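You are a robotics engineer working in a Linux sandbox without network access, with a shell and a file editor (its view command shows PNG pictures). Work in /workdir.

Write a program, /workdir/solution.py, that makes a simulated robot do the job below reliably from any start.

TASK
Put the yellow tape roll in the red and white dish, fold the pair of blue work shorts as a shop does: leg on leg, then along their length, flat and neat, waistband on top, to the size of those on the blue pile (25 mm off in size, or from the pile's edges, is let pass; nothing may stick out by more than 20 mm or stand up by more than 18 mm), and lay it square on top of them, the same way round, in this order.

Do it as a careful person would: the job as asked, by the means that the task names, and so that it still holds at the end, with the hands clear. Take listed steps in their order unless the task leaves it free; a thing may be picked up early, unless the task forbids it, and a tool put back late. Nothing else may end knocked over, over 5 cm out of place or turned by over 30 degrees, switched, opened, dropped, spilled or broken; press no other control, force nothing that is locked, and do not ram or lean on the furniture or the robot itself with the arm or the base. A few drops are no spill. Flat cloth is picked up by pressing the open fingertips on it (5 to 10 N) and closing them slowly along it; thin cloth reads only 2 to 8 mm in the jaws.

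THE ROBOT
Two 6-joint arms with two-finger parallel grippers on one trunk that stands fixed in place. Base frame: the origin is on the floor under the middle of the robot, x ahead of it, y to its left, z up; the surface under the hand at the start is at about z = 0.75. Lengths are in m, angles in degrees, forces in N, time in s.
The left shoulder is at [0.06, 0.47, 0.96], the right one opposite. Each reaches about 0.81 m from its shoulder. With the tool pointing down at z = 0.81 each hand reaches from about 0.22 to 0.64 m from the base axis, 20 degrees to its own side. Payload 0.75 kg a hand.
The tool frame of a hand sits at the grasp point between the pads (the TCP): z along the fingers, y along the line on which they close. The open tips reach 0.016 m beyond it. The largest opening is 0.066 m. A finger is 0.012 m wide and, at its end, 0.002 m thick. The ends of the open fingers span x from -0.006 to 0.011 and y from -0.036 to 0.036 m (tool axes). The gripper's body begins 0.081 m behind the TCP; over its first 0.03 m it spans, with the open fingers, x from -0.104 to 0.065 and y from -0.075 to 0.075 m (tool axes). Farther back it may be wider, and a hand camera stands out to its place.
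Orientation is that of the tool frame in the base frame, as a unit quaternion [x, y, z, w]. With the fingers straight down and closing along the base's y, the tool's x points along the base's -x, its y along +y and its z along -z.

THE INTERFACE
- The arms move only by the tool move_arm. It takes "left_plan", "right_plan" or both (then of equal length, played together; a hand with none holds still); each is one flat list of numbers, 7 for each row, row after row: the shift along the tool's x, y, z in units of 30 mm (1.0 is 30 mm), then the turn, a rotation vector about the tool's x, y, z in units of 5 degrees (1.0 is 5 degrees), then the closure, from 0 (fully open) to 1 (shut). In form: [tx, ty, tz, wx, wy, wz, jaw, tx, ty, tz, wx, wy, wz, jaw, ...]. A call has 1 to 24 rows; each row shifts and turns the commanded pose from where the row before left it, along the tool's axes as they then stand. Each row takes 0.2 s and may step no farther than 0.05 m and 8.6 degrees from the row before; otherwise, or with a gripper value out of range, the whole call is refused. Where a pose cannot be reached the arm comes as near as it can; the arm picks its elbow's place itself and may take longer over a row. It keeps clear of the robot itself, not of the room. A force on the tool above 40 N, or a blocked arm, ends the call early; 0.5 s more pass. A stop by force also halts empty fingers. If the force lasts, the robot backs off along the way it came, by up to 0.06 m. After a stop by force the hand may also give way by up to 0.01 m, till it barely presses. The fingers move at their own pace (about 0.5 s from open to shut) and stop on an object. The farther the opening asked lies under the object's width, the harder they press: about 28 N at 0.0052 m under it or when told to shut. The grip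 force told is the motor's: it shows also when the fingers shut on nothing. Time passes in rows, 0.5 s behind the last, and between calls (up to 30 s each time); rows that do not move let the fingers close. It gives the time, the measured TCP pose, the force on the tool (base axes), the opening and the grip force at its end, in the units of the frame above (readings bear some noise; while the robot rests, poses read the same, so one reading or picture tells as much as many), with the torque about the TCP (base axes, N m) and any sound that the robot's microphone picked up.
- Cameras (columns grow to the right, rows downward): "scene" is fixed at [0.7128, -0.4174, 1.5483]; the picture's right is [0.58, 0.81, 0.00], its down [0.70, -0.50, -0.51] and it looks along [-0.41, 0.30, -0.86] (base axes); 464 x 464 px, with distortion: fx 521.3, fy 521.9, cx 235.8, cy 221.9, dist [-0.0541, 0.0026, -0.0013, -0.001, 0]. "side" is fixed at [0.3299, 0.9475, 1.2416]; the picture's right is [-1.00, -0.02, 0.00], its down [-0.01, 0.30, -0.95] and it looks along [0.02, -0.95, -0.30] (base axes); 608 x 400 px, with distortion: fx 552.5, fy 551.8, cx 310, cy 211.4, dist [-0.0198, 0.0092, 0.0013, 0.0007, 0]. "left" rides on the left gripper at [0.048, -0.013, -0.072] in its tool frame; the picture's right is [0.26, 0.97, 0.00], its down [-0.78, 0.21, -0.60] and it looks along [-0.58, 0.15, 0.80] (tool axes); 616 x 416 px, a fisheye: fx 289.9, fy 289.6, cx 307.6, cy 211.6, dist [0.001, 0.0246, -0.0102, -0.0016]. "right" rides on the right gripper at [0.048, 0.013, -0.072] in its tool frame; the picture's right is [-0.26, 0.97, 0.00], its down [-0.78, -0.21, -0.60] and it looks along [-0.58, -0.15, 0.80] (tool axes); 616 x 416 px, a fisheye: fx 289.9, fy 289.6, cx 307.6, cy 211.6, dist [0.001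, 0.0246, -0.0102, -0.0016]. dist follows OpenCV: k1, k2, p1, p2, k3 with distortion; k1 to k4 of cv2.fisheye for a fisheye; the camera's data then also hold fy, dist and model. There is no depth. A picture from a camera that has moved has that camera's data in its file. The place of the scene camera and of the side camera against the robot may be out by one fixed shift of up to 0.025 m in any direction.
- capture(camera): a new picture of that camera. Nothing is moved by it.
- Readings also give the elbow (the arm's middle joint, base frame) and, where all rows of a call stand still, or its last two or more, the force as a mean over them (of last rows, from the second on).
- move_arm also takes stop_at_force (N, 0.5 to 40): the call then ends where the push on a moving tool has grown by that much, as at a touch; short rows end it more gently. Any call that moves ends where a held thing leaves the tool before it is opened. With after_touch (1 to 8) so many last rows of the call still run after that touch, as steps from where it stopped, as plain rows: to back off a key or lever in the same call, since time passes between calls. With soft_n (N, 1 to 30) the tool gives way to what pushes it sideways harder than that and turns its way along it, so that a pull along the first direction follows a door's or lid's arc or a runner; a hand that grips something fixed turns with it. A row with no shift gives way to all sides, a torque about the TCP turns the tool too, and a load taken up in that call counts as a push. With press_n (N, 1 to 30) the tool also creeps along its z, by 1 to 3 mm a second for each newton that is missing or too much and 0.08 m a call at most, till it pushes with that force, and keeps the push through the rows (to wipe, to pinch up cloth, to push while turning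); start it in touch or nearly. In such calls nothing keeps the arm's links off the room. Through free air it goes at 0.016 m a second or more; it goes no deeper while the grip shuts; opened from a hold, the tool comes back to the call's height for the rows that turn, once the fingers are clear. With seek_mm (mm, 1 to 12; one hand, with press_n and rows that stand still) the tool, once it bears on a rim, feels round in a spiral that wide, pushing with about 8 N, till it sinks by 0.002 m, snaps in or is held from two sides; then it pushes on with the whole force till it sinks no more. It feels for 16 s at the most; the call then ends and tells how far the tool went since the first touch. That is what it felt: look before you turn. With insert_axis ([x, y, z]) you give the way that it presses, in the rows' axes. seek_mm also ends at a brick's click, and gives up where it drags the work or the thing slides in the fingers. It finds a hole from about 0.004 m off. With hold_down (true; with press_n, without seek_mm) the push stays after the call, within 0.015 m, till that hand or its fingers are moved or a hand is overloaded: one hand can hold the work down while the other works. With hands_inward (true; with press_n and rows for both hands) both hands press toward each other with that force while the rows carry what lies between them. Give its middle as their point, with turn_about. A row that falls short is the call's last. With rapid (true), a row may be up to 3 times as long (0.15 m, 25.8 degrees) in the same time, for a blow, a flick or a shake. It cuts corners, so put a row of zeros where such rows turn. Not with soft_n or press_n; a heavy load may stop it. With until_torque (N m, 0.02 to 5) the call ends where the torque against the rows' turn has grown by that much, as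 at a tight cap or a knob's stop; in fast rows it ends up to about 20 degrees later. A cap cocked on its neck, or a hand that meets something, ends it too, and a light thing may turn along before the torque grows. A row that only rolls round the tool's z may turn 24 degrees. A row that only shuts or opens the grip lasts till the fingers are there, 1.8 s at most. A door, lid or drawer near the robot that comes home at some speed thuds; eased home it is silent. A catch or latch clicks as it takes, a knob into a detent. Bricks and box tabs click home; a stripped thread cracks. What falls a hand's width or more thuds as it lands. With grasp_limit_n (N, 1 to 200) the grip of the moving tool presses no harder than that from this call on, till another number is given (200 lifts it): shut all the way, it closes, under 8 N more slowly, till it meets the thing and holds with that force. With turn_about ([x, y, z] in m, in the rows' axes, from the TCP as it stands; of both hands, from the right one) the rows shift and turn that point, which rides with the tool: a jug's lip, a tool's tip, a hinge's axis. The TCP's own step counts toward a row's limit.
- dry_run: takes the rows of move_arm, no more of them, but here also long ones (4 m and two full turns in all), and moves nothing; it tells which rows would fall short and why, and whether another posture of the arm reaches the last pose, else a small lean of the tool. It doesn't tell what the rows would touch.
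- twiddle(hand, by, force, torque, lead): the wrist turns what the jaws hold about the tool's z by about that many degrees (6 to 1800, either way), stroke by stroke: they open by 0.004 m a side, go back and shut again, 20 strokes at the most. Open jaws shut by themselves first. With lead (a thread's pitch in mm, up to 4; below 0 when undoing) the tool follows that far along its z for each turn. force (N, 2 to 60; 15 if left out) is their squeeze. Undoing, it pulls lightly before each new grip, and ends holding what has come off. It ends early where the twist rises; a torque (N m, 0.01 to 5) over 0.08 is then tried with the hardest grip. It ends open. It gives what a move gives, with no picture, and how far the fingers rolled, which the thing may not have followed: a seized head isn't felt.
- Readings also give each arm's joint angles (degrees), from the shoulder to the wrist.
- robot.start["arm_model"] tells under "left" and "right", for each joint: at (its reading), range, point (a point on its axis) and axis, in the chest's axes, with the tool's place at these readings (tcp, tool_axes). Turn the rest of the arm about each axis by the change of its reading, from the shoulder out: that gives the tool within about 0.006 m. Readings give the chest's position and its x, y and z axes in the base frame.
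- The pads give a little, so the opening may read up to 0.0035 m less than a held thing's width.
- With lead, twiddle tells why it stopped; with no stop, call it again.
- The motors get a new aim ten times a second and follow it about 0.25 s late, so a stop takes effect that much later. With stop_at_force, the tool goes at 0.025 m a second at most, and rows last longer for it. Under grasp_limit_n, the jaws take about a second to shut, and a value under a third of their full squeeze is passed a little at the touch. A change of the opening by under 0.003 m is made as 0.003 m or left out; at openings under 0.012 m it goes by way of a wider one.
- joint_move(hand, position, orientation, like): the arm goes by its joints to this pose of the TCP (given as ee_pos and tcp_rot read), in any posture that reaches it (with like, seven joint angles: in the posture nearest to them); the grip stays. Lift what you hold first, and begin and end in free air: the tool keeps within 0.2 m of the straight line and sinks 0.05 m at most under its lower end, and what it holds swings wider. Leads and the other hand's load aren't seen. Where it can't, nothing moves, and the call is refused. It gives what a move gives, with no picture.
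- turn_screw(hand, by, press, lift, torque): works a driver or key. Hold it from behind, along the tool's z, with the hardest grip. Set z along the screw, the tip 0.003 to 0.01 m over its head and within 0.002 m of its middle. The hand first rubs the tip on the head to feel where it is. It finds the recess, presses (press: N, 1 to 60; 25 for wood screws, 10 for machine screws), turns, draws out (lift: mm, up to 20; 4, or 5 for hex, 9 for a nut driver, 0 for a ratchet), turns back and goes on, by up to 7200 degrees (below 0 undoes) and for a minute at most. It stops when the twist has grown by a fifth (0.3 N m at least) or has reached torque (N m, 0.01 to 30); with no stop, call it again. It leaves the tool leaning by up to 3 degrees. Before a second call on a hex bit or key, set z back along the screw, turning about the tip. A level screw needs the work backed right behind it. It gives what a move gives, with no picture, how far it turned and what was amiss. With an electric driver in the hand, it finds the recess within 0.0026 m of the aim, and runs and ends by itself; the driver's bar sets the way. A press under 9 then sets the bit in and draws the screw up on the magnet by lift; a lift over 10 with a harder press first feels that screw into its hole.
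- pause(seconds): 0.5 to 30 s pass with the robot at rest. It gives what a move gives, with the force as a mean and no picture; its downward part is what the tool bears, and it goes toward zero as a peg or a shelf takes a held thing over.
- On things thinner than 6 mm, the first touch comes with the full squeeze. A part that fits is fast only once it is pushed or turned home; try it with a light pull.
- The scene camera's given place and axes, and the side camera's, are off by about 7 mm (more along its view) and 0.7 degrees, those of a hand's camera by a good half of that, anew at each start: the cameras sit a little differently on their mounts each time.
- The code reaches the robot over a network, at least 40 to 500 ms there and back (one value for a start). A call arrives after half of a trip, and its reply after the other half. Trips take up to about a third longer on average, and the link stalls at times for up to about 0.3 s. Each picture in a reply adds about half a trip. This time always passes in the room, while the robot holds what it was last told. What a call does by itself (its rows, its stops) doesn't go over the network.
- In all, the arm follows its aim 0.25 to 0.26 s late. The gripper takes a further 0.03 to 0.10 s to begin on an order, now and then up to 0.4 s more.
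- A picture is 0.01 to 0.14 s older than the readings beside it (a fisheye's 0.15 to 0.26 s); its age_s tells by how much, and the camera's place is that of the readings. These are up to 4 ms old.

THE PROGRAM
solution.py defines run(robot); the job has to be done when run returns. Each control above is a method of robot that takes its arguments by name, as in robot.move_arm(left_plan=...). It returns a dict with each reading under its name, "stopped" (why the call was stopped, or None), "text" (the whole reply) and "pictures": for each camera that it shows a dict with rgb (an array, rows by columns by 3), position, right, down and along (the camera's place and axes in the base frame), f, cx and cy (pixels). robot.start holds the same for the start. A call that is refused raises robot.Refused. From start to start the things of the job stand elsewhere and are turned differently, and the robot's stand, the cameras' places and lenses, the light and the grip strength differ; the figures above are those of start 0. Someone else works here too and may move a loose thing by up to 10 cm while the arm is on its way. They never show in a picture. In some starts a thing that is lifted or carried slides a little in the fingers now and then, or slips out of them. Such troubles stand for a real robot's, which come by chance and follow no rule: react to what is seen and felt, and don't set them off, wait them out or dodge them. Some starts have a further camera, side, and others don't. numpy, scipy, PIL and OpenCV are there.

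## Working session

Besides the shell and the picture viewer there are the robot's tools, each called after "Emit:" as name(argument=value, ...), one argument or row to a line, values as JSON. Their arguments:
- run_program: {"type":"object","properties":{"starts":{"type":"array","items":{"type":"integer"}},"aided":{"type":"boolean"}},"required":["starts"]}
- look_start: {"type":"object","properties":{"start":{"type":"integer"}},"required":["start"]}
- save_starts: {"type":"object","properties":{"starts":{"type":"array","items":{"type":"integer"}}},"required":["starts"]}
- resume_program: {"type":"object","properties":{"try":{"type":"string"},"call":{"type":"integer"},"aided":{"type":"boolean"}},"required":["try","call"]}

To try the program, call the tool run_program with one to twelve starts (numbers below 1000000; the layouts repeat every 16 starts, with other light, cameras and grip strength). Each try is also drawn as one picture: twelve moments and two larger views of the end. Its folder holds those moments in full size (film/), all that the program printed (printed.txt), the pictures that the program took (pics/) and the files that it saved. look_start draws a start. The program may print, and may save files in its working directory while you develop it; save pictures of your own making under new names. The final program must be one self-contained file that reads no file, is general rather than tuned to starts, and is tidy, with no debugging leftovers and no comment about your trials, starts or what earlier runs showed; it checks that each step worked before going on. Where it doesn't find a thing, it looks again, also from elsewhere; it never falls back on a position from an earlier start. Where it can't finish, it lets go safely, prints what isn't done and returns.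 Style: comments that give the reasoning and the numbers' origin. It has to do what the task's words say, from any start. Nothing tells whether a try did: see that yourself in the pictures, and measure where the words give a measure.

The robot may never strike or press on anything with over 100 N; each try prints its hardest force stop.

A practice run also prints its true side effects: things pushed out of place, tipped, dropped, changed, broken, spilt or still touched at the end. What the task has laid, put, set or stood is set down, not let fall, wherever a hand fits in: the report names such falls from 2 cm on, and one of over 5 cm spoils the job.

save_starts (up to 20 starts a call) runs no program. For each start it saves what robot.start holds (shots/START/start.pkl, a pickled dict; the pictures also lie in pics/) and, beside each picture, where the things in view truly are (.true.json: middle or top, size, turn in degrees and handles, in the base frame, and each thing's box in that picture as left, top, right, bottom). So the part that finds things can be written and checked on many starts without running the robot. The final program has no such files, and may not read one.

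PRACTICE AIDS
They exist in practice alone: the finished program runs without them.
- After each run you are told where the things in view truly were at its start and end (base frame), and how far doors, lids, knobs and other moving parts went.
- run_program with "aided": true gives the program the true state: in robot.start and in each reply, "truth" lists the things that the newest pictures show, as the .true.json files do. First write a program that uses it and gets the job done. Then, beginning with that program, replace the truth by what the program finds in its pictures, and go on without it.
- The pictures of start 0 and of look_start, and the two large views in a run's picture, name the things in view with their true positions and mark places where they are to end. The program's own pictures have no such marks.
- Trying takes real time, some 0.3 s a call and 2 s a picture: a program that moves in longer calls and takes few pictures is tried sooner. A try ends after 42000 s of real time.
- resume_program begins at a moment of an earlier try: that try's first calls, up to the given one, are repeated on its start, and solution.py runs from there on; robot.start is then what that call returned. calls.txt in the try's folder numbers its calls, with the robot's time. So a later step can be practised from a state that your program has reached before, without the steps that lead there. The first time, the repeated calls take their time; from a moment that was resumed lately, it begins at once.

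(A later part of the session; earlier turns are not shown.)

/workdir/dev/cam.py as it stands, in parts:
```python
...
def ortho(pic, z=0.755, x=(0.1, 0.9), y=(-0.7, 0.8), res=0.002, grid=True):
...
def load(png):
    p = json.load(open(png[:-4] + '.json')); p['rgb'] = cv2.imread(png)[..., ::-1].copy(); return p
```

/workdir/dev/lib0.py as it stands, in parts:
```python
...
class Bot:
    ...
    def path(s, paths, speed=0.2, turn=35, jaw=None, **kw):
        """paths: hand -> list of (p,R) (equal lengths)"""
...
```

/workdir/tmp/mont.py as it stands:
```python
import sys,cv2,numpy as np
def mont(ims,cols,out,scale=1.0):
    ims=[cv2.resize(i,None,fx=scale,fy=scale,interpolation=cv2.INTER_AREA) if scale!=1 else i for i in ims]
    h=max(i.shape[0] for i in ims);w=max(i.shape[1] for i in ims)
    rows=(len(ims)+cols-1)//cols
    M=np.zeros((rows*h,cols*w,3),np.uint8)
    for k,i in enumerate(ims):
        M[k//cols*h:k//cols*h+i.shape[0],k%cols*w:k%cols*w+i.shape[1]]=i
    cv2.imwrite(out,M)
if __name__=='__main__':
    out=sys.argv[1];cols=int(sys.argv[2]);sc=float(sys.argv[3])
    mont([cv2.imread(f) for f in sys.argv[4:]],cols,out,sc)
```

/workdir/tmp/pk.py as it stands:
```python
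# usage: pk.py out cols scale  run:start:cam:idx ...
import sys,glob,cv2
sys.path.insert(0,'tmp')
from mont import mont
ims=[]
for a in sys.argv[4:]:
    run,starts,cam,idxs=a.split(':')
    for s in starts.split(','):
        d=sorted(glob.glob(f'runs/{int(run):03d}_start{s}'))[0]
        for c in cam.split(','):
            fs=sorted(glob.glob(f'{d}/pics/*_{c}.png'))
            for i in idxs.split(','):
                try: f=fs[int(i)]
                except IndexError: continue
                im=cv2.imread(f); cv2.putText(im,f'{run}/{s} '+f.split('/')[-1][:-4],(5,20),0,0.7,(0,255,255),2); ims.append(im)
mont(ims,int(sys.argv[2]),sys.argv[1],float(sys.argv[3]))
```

Emit:
run_program(
  starts=[0,1,2,3,4,5],
  aided=true,
)

```text
start 0: the program ran to its end; ended at 48 s after 35 calls; force stops 0; side effects: work shorts is still touched; picture: runs/007_start0/film.png
truly, at the start (base frame, m): yellow tape roll middle [0.468, -0.373, 0.759], turned -129.0 degrees; pocket dish top [0.302, -0.403, 0.758], turned -93.0 degrees; pair of blue work shorts middle [0.461, 0.02, 0.753], its own corners (two of the hem, then the upper outer ends) [[0.223, 0.337, 0.756], [0.223, -0.297, 0.756], [0.703, -0.178, 0.757], [0.702, 0.214, 0.761]], the middle of its top edge [0.703, 0.02, 0.752], 100% lying open; red and white dish middle [0.302, -0.403, 0.767], turned -93.0 degrees
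truly, at the end (base frame, m): yellow tape roll middle [0.468, -0.373, 0.759], turned -129.0 degrees; pocket dish top [0.302, -0.403, 0.758], turned -93.0 degrees; pair of blue work shorts middle [0.394, -0.048, 0.756], its own corners (two of the hem, then the upper outer ends) [[0.328, -0.294, 0.779], [0.344, -0.339, 0.752], [0.611, 0.071, 0.755], [0.553, 0.093, 0.774]], the middle of its top edge [0.469, 0.209, 0.752], 51% lying open; red and white dish middle [0.302, -0.403, 0.767], turned -93.0 degrees

start 1: the program ran to its end; ended at 49 s after 36 calls; force stops 0; side effects: work shorts is still touched; picture: runs/007_start1/film.png
truly, at the start (base frame, m): yellow tape roll middle [0.492, -0.317, 0.759], turned -62.0 degrees; pocket dish top [0.304, -0.387, 0.758], turned -103.0 degrees; pair of blue work shorts middle [0.461, 0.02, 0.753], its own corners (two of the hem, then the upper outer ends) [[0.223, 0.337, 0.756], [0.223, -0.297, 0.756], [0.703, -0.178, 0.757], [0.702, 0.215, 0.761]], the middle of its top edge [0.703, 0.02, 0.752], 100% lying open; red and white dish middle [0.304, -0.387, 0.767], turned -103.0 degrees
truly, at the end (base frame, m): yellow tape roll middle [0.492, -0.317, 0.759], turned -62.0 degrees; pocket dish top [0.304, -0.387, 0.758], turned -103.0 degrees; pair of blue work shorts middle [0.374, -0.022, 0.756], its own corners (two of the hem, then the upper outer ends) [[0.345, -0.285, 0.778], [0.385, -0.322, 0.752], [0.572, 0.132, 0.754], [0.499, 0.151, 0.783]], the middle of its top edge [0.405, 0.239, 0.752], 54% lying open; red and white dish middle [0.304, -0.387, 0.767], turned -103.0 degrees; folded pair of blue work shorts middle [0.389, 0.516, 0.774], turned -90.0 degrees; folded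 pair of blue work shorts middle [0.383, 0.51, 0.758], turned -93.0 degrees

start 2: the program ran to its end; ended at 52 s after 39 calls; force stops 0; side effects: none; picture: runs/007_start2/film.png
truly, at the start (base frame, m): yellow tape roll middle [0.426, -0.334, 0.759], turned -81.0 degrees; pocket dish top [0.293, -0.393, 0.758], turned -81.0 degrees; pair of blue work shorts middle [0.461, 0.02, 0.753], its own corners (two of the hem, then the upper outer ends) [[0.223, 0.337, 0.756], [0.223, -0.297, 0.756], [0.703, -0.178, 0.757], [0.702, 0.214, 0.761]], the middle of its top edge [0.703, 0.02, 0.752], 100% lying open; red and white dish middle [0.293, -0.393, 0.767], turned -81.0 degrees
truly, at the end (base frame, m): yellow tape roll middle [0.426, -0.334, 0.759], turned -81.0 degrees; pocket dish top [0.293, -0.393, 0.758], turned -81.0 degrees; pair of blue work shorts middle [0.393, -0.038, 0.757], its own corners (two of the hem, then the upper outer ends) [[0.342, -0.268, 0.782], [0.361, -0.327, 0.752], [0.599, 0.102, 0.755], [0.533, 0.116, 0.779]], the middle of its top edge [0.442, 0.223, 0.752], 51% lying open; red and white dish middle [0.293, -0.393, 0.767], turned -81.0 degrees; folded pair of blue work shorts middle [0.372, 0.513, 0.774], turned -86.0 degrees; folded pair of blue work shorts middle [0.367, 0.506, 0.758], turned -88.0 degrees

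start 3: the program ran to its end; ended at 51 s after 35 calls; force stops 0; side effects: none; picture: runs/007_start3/film.png
truly, at the start (base frame, m): yellow tape roll middle [0.533, -0.314, 0.759], turned -88.0 degrees; pocket dish top [0.308, -0.374, 0.758], turned -96.0 degrees; pair of blue work shorts middle [0.461, 0.02, 0.753], its own corners (two of the hem, then the upper outer ends) [[0.223, 0.337, 0.756], [0.223, -0.297, 0.756], [0.703, -0.178, 0.757], [0.702, 0.214, 0.761]], the middle of its top edge [0.703, 0.02, 0.752], 100% lying open; red and white dish middle [0.308, -0.374, 0.767], turned -96.0 degrees
truly, at the end (base frame, m): yellow tape roll middle [0.533, -0.314, 0.759], turned -88.0 degrees; pocket dish top [0.308, -0.374, 0.758], turned -96.0 degrees; pair of blue work shorts middle [0.407, -0.013, 0.756], its own corners (two of the hem, then the upper outer ends) [[0.342, -0.258, 0.773], [0.367, -0.312, 0.752], [0.627, 0.106, 0.756], [0.572, 0.132, 0.771]], the middle of its top edge [0.49, 0.244, 0.752], 54% lying open; red and white dish middle [0.308, -0.374, 0.767], turned -96.0 degrees; folded pair of blue work shorts middle [0.395, 0.512, 0.774], turned -87.0 degrees; folded pair of blue work shorts middle [0.39, 0.506, 0.758], turned -90.0 degrees

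start 4: the program ran to its end; ended at 52 s after 35 calls; force stops 0; side effects: none; picture: runs/007_start4/film.png
truly, at the start (base frame, m): yellow tape roll middle [0.529, -0.353, 0.759], turned -111.0 degrees; pocket dish top [0.298, -0.395, 0.758], turned -80.0 degrees; pair of blue work shorts middle [0.461, 0.02, 0.753], its own corners (two of the hem, then the upper outer ends) [[0.223, 0.337, 0.756], [0.223, -0.297, 0.756], [0.703, -0.178, 0.757], [0.702, 0.215, 0.761]], the middle of its top edge [0.703, 0.02, 0.752], 100% lying open; red and white dish middle [0.298, -0.395, 0.767], turned -80.0 degrees
truly, at the end (base frame, m): yellow tape roll middle [0.529, -0.353, 0.759], turned -111.0 degrees; pocket dish top [0.298, -0.395, 0.758], turned -80.0 degrees; pair of blue work shorts middle [0.409, -0.025, 0.756], its own corners (two of the hem, then the upper outer ends) [[0.317, -0.267, 0.766], [0.355, -0.323, 0.752], [0.63, 0.08, 0.756], [0.559, 0.114, 0.79]], the middle of its top edge [0.5, 0.223, 0.752], 52% lying open; red and white dish middle [0.298, -0.395, 0.767], turned -80.0 degrees; folded pair of blue work shorts middle [0.386, 0.521, 0.774], turned -89.0 degrees

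start 5: the program ran to its end; ended at 47 s after 35 calls; force stops 0; side effects: none; picture: runs/007_start5/film.png
truly, at the start (base frame, m): yellow tape roll middle [0.545, -0.309, 0.759], turned -59.0 degrees; pocket dish top [0.271, -0.401, 0.758], turned -105.0 degrees; pair of blue work shorts middle [0.461, 0.02, 0.753], its own corners (two of the hem, then the upper outer ends) [[0.223, 0.337, 0.756], [0.223, -0.297, 0.756], [0.703, -0.178, 0.757], [0.702, 0.215, 0.761]], the middle of its top edge [0.703, 0.02, 0.752], 100% lying open; red and white dish middle [0.271, -0.401, 0.767], turned -105.0 degrees
truly, at the end (base frame, m): yellow tape roll middle [0.545, -0.309, 0.759], turned -59.0 degrees; pocket dish top [0.271, -0.401, 0.758], turned -105.0 degrees; pair of blue work shorts middle [0.422, 0.058, 0.762], its own corners (two of the hem, then the upper outer ends) [[0.194, 0.129, 0.752], [0.367, -0.292, 0.752], [0.629, 0.122, 0.756], [0.571, 0.148, 0.777]], the middle of its top edge [0.481, 0.246, 0.751], 57% lying open; red and white dish middle [0.271, -0.401, 0.767], turned -105.0 degrees
```

```bash
cd /workdir; cat runs/007_start0/dbg.txt; python3 tmp/pk.py tmp/a.png 4 0.7 7:0:scene:1,2,3,4,5 7:0:side:1 7:0,1,2,3,4,5:left:-1
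```

```text
pressed1 t=6.7(57) left p=[0.2753 0.2595 0.7684] dcmd=[ 3 -6  2] z=[ 0.01 -0.02 -1.  ] F=[-1.2, 0.5, 8.5] w=0.0529 g=0
slid t=9.7(128) left p=[0.2845 0.059  0.7694] dcmd=[ 4 -1  3] z=[ 0.01 -0.02 -1.  ] F=[-4.5, 10.3, 8.3] w=0.0529 g=0
   truth slid [[0.204, 0.111, 0.752], [0.223, -0.297, 0.754], [0.703, -0.179, 0.755], [0.677, 0.215, 0.758]] top 0.8 neck [0.702, 0.02, 0.752]
   truth above [[0.202, 0.111, 0.751], [0.223, -0.297, 0.754], [0.703, -0.179, 0.755], [0.677, 0.216, 0.753]] top 0.8 neck [0.702, 0.02, 0.752]
pressed0 t=19.2(240) left p=[0.6582 0.1892 0.7704] dcmd=[ 0 -9 -5] z=[ 0.34 -0.15 -0.93] F=[-19.6, 7.7, 9.5] w=0.0360 g=0
pressed0 t=19.2(240) right p=[0.235  0.1023 0.7718] dcmd=[6 1 1] z=[ 0.03  0.04 -1.  ] F=[-0.1, 0.7, 12.5] w=0.0356 g=0
shut t=25.4(393) left p=[0.6596 0.1886 0.7703] dcmd=[  1 -10  -5] z=[ 0.34 -0.16 -0.93] F=[-12.9, 4.2, 11.2] w=0.0029 g=13
shut t=25.4(393) right p=[0.2346 0.104  0.772 ] dcmd=[6 2 1] z=[ 0.03  0.04 -1.  ] F=[2.3, 8.1, 10.9] w=0.0079 g=3
   truth pinched [[0.214, 0.103, 0.751], [0.224, -0.297, 0.754], [0.703, -0.175, 0.757], [0.67, 0.207, 0.754]] top 0.803 neck [0.702, 0.021, 0.752]
pivoted t=32.5(550) left p=[0.32   0.2773 0.8678] dcmd=[  1   5 -14] z=[-0.03  0.03 -1.  ] F=[7.7, -7.3, -2.1] w=0.0029 g=13
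pivoted t=32.5(550) right p=[ 0.0737 -0.0702  0.977 ] dcmd=[  3   1 -15] z=[-0.   -0.05 -1.  ] F=[2.5, 13.6, 1.5] w=0.0036 g=23
   truth pivoted [[0.055, -0.076, 0.951], [0.345, -0.338, 0.752], [0.601, 0.083, 0.757], [0.302, 0.286, 0.843]] top 0.972 neck [0.449, 0.21, 0.753]
frame [ 0.12126607 -0.1137343 ] 44.77337529499598 planned [ 0.19074682 -0.17413586]
   truth over [[0.297, -0.258, 0.836], [0.345, -0.338, 0.752], [0.605, 0.081, 0.755], [0.522, 0.12, 0.788]] top 0.855 neck [0.457, 0.211, 0.751]
frame [ 0.12340486 -0.11155582] 44.25551793789737
down t=40.8(739) left p=[0.5569 0.0902 0.7826] dcmd=[ -5   6 -19] z=[ 0.19 -0.14 -0.97] F=[-13.0, 8.9, 2.1] w=0.0029 g=13
down t=40.8(739) right p=[ 0.339  -0.2918  0.7874] dcmd=[-1  2 -3] z=[-0. -0. -1.] F=[4.3, 5.1, 2.4] w=0.0036 g=23
   truth down [[0.322, -0.282, 0.768], [0.344, -0.339, 0.752], [0.611, 0.071, 0.755], [0.545, 0.096, 0.767]] top 0.791 neck [0.469, 0.209, 0.752]
   truth fold1 [[0.328, -0.294, 0.779], [0.344, -0.339, 0.752], [0.611, 0.071, 0.755], [0.553, 0.093, 0.774]] top 0.789 neck [0.469, 0.209, 0.752]
```

View /workdir/tmp/a.png

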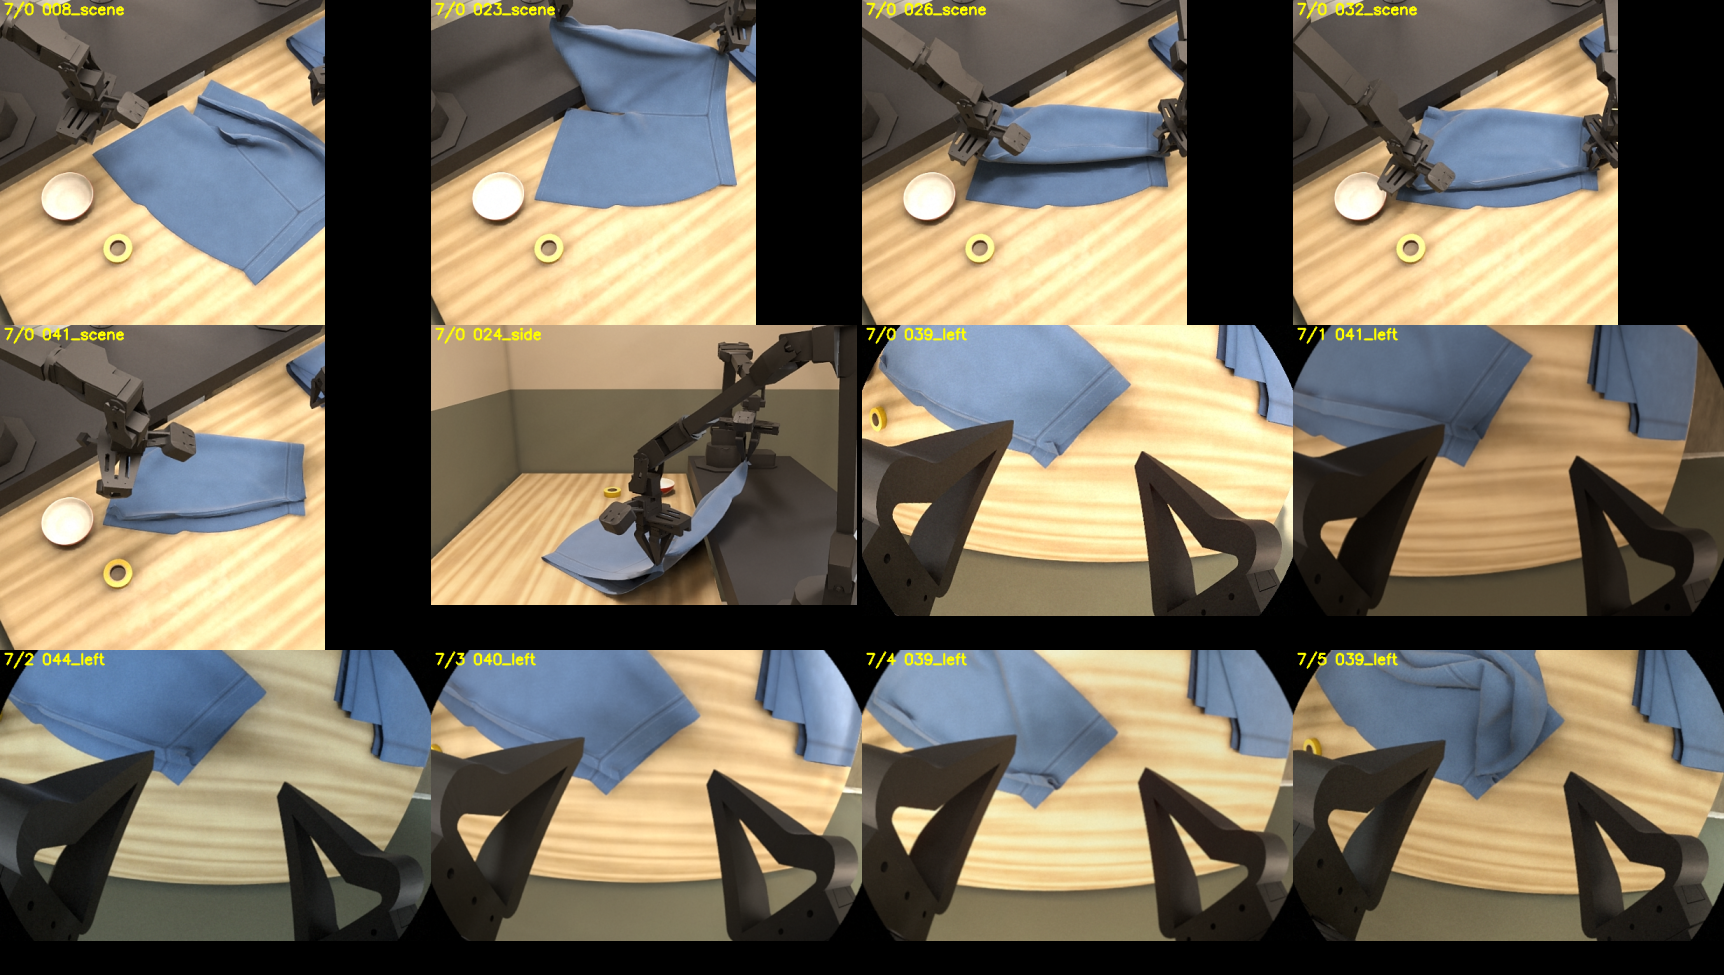

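```bash
cd /workdir
python3 tmp/pk.py tmp/a.png 4 0.75 7:0:left:1,2,3,4 7:0:right:2,3,4,5 7:5:right:2,3 7:0,4:right:-1
```

```text
(no output)
```

View /workdir/tmp/a.png

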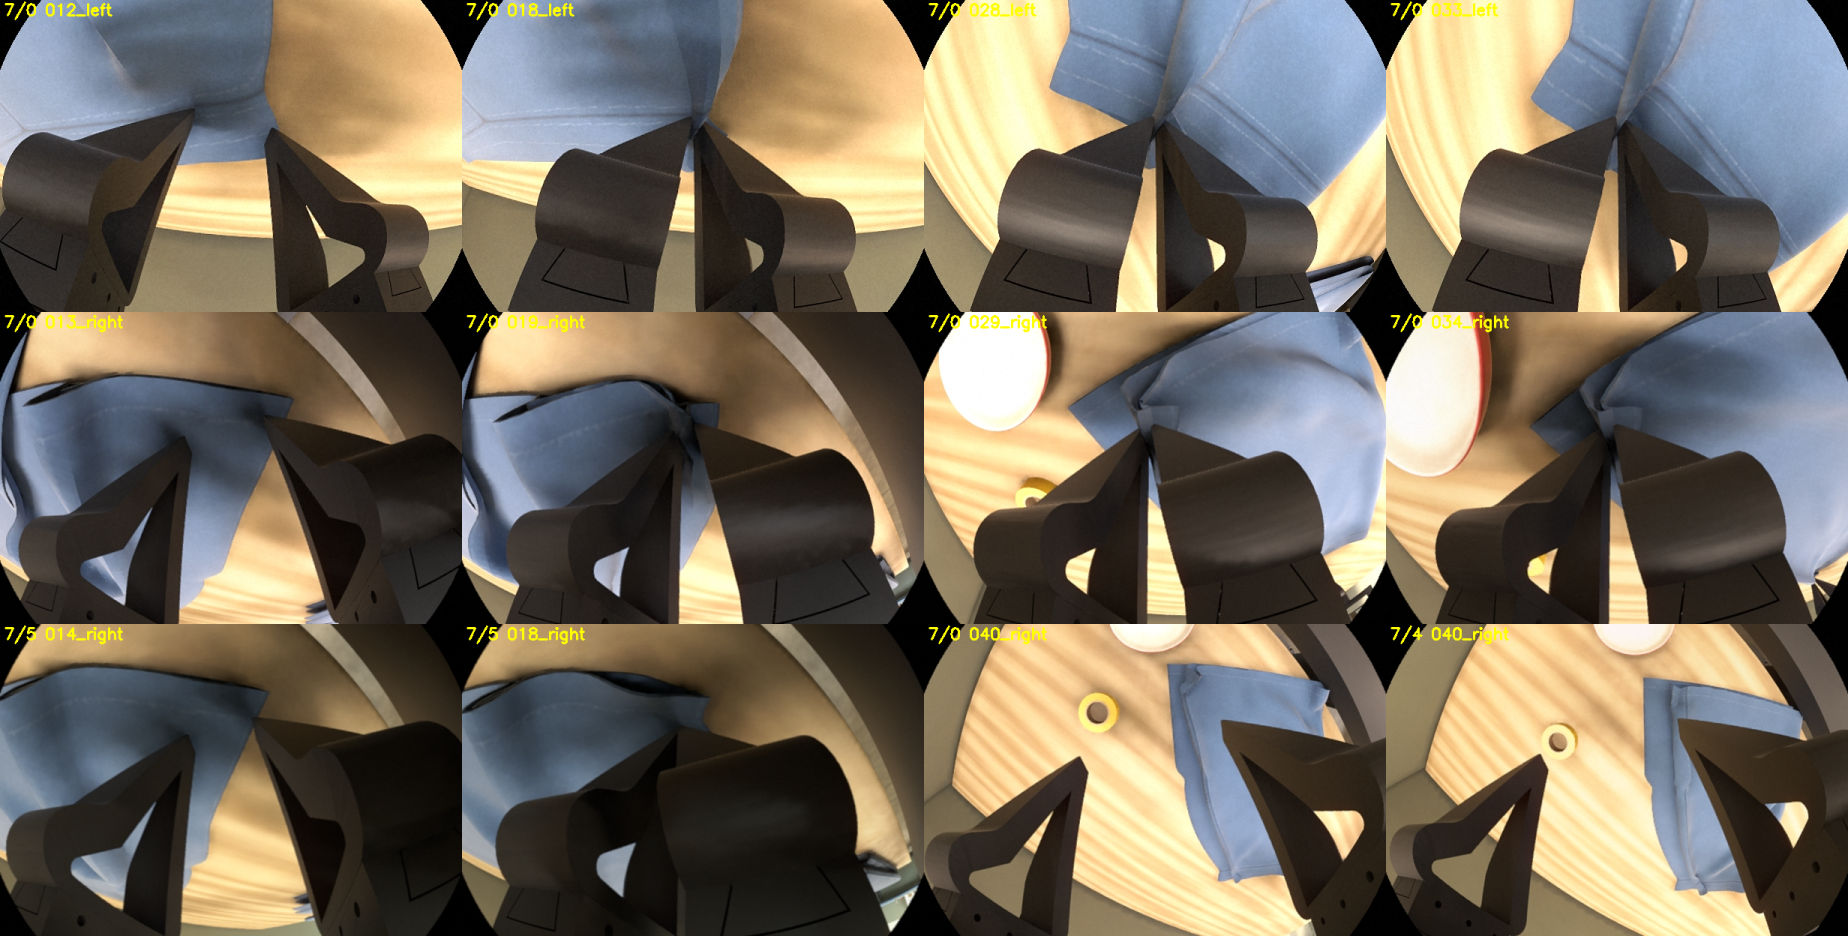

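```bash
cd /workdir; python3 -c "
import sys;sys.path[:0]=['dev','tmp']
from cam import *;from mont import mont
p=load('runs/003_start0/pics/000_scene.png')
im=ortho(p,z=0.755,x=(0.18,0.75),y=(-0.35,0.15),res=0.0005,grid=False)
m=(im[...,0].astype(int)-im[...,2]>10)
for x in np.arange(0.22,0.71,0.02):
    r=int(round((0.75-x)/0.0005)); ys=0.15-np.flatnonzero(np.diff(m[r].astype(int)))*0.0005
    print('%.2f'%x,np.round(ys,3))
for y in (-0.28,-0.15,-0.1,-0.05,0.0,0.02,0.04):
    c=int(round((0.15-y)/0.0005)); print('y',y,np.round(0.75-np.flatnonzero(np.diff(m[:,c].astype(int)))*0.0005,3))
"
```

```text
0.22 [ 0.147  0.146  0.144  0.14   0.079  0.067 -0.02  -0.044 -0.045 -0.052
 -0.26  -0.288]
0.24 [ 0.085  0.079  0.056 -0.012 -0.29 ]
0.26 [ 0.054 -0.01  -0.289]
0.28 [ 0.052 -0.009 -0.288]
0.30 [ 0.05  -0.006 -0.286]
0.32 [ 0.048 -0.005 -0.284]
0.34 [ 0.046 -0.003 -0.282]
0.36 [ 0.043  0.    -0.28 ]
0.38 [ 0.04   0.003 -0.279]
0.40 [ 0.033  0.009 -0.271]
0.42 [-0.261]
0.44 [-0.26]
0.46 [-0.257]
0.48 [-0.252]
0.50 [-0.247]
0.52 [-0.24]
0.54 [-0.233]
0.56 [-0.226]
0.58 [-0.216]
0.60 [-0.207]
0.62 [ 0.13  -0.197]
0.64 [ 0.107 -0.186]
0.66 [ 0.085 -0.174]
0.68 [ 0.063 -0.174]
0.70 []
y -0.28 [0.368 0.218]
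y -0.15 [0.698 0.221]
y -0.1 [0.698 0.221]
y -0.05 [0.698 0.22 ]
y 0.0 [0.698 0.362]
y 0.02 [0.698 0.41 ]
y 0.04 [0.698 0.378]
```

```bash
cd /workdir; ls; cat dev/lib0.py
```

```text
dev
pics
runs
shots
solution.py
start0
tmp
import pickle, time, os, sys
import numpy as np, cv2
from scipy.spatial.transform import Rotation as Rot, Slerp

DOWN = np.array([[-1., 0, 0], [0, 1, 0], [0, 0, -1]])
SH = {'left': np.array([0.06, 0.47, 0.96]), 'right': np.array([0.06, -0.47, 0.96])}
HANDS = ('left', 'right')
A = lambda *a: np.array(a, float)
def Rz(a): return Rot.from_euler('z', a, degrees=True).as_matrix()
def Ry(a): return Rot.from_euler('y', a, degrees=True).as_matrix()
def Rx(a): return Rot.from_euler('x', a, degrees=True).as_matrix()
def Rv(axis, a): return Rot.from_rotvec(np.array(axis, float) / np.linalg.norm(axis) * np.radians(a)).as_matrix()
def pose_of(r, h): return np.array(r[h + '_ee_pos']), Rot.from_quat(r[h + '_tcp_rot']).as_matrix()
def tool(yaw=0, lean=0, to=None):
    """fingers down, camera side (-x) toward heading yaw; tips leaning toward heading `to` (default yaw)"""
    to = yaw if to is None else to
    return Rv([np.sin(np.radians(to)), -np.cos(np.radians(to)), 0], lean) @ Rz(yaw) @ DOWN
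def heading(h, p): return np.degrees(np.arctan2(p[1] - SH[h][1], p[0] - SH[h][0]))

def dbg(*a):
    with open('dbg.txt', 'a') as f: print(*a, file=f)
def R2(a): return Rz(a)[:2, :2]
class Bot:
    def __init__(s, robot):
        s.robot = robot; s.r = robot.start; s.LOG = []
        if 'left_ee_pos' not in s.r: s.r = robot.pause(seconds=0.5)
        s.cmd = {h: pose_of(s.r, h) for h in HANDS}
        s.jaw = {h: (0.0 if s.r[h + '_gripper_width'] > 0.06 else 1.0 if s.r[h + '_gripper_width'] < 0.02 else 1 - s.r[h + '_gripper_width'] / 0.066) for h in HANDS}
        s.t0 = time.time()
    def dump(s): pickle.dump(s.LOG, open('log.pkl', 'wb'))
    def pose(s, h): return pose_of(s.r, h)
    def sync(s, h): s.cmd[h] = s.pose(h)
    def send(s, plans, **kw):
        n = len(next(iter(plans.values())))
        for i in range(0, n, 24):
            s.r = s.robot.move_arm(**{h + '_plan': [float(x) for row in p[i:i + 24] for x in row] for h, p in plans.items()}, **kw)
            s.LOG.append(('move', s.r))
            if s.r['stopped']:
                print('  stopped:', s.r['stopped'])
                for h in plans: s.sync(h)
                return False
        return True
    def path(s, paths, speed=0.2, turn=35, jaw=None, **kw):
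        """paths: hand -> list of (p,R) (equal lengths)"""
        plans = {h: [] for h in paths}
        for k in range(len(next(iter(paths.values())))):
            n = 1
            for h in paths:
                p0, R0 = s.cmd[h]; p1, R1 = paths[h][k]; R1 = R0 if R1 is None else R1
                n = max(n, int(np.ceil(np.linalg.norm(np.array(p1) - p0) / (speed * 0.2) - 1e-6)), int(np.ceil(np.degrees(Rot.from_matrix(R0.T @ R1).magnitude()) / (turn * 0.2) - 1e-6)))
            for h in paths:
                p0, R = s.cmd[h]; p1, R1 = paths[h][k]; R1 = R if R1 is None else R1; p1 = np.array(p1, float)
                w = Rot.from_matrix(R.T @ R1).as_rotvec() / n; dR = Rot.from_rotvec(w).as_matrix()
                if jaw is not None and h in jaw: s.jaw[h] = jaw[h]
                for _ in range(n):
                    plans[h].append(list(R.T @ (p1 - p0) / n / 0.03) + list(np.degrees(w) / 5) + [s.jaw[h]])
                    R = R @ dR
                s.cmd[h] = (p1, R1)
        return s.send(plans, **kw)
    def go(s, h, p, R=None, jaw=None, **kw):
        return s.path({h: [(p, R)]}, jaw=None if jaw is None else {h: jaw}, **kw)
    def go2(s, pl, Rl, pr, Rr, **kw):
        return s.path({'left': [(pl, Rl)], 'right': [(pr, Rr)]}, **kw)
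    def fix(s, targets):
        """add the remaining error to the command"""
        paths = {}
        for h, (p, R) in targets.items():
            pm, Rm = s.pose(h); pc, Rc = s.cmd[h]
            paths[h] = [(pc + (p - pm), (R @ Rm.T) @ Rc if R is not None else Rc)]
        s.path(paths)
    def still(s, jaws, **kw):
        """jaws: hand -> list of closures"""
        for h in jaws: s.jaw[h] = jaws[h][-1]
        return s.send({h: [[0] * 6 + [j] for j in js] for h, js in jaws.items()}, **kw)
    def press(s, hands, press=7):
        for k in range(5):
            z0 = [s.pose(h)[0][2] for h in hands]
            s.still({h: [s.jaw[h]] * (5 if k == 0 else 3) for h in hands}, press_n=press)
            if all(z - s.pose(h)[0][2] < 0.003 for z, h in zip(z0, hands)): break
        for h in hands: s.say(h, 'pressed%d' % k)
    def pinch(s, hands, press=7, n=2):
        s.press(hands, press)
        s.still({h: list(np.linspace(s.jaw[h], 1, n + 1)[1:]) for h in hands}, press_n=press)
        for h in hands: s.say(h, 'shut'); s.sync(h)
    def say(s, h, tag=''):
        p, R = s.pose(h)
        dbg('%s t=%.1f(%d) %s p=%s dcmd=%s z=%s F=%s w=%.4f g=%.0f' % (tag, s.r['t'], time.time() - s.t0, h, p, np.round((p - s.cmd[h][0]) * 1000).astype(int), np.round(R[:, 2], 2), s.r[h + '_contact_force'], s.r[h + '_gripper_width'], s.r[h + '_grip_force']))
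    def cap(s, *cams, tag=''):
        for c in cams:
            try: r = s.robot.capture(camera=c)
            except s.robot.Refused: continue
            r['state'] = {k: v for k, v in s.r.items() if k not in ('pictures', 'text')}
            s.LOG.append(('cap ' + c + ' ' + tag, r))
        s.truth(r, tag)
        return r['pictures'][c]
    def truth(s, r, tag=''):
        for o in r.get('truth', []):
            if o['name'] == 'pair of blue work shorts':
                dbg('   truth', tag, o['own_corners'], 'top', o['top_z'], 'neck', o.get('neck')); s.T = o

TAPES = [(0.468,-0.373),(0.492,-0.317),(0.426,-0.334),(0.533,-0.314),(0.529,-0.353),(0.545,-0.309),(0.515,-0.305),(0.46,-0.39),(0.447,-0.381),(0.459,-0.309),(0.472,-0.365),(0.499,-0.321),(0.495,-0.333),(0.482,-0.406),(0.553,-0.302),(0.499,-0.348)]
def layout(r):
    for o in r['truth']:
        if o['name'] == 'yellow tape roll':
            return int(np.argmin([np.hypot(o['centre'][0] - x, o['centre'][1] - y) for x, y in TAPES]))
def lean_for(h, p, reach=0.58):
    d = np.hypot(*(np.array(p[:2]) - SH[h][:2]))
    for a in range(0, 80):
        if np.hypot(d - 0.2 * np.sin(np.radians(a)), p[2] + 0.2 * np.cos(np.radians(a)) - 0.96) <= reach: return a
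    return 60
def at(h, p, yaw=0, least=0):
    return (np.array(p, float), tool(yaw, max(least, lean_for(h, p)), heading(h, p)))
def overview(b, tag='end'):
    b.path({'left': [(A(0.42, 0.2, 1.1), Rz(-60) @ Ry(25) @ DOWN)], 'right': [(A(0.42, -0.3, 1.1), Rz(60) @ Ry(15) @ DOWN)]}, speed=0.24, turn=40, jaw={'left': 0, 'right': 0})
    b.cap('left', 'right', 'scene', tag=tag)
```

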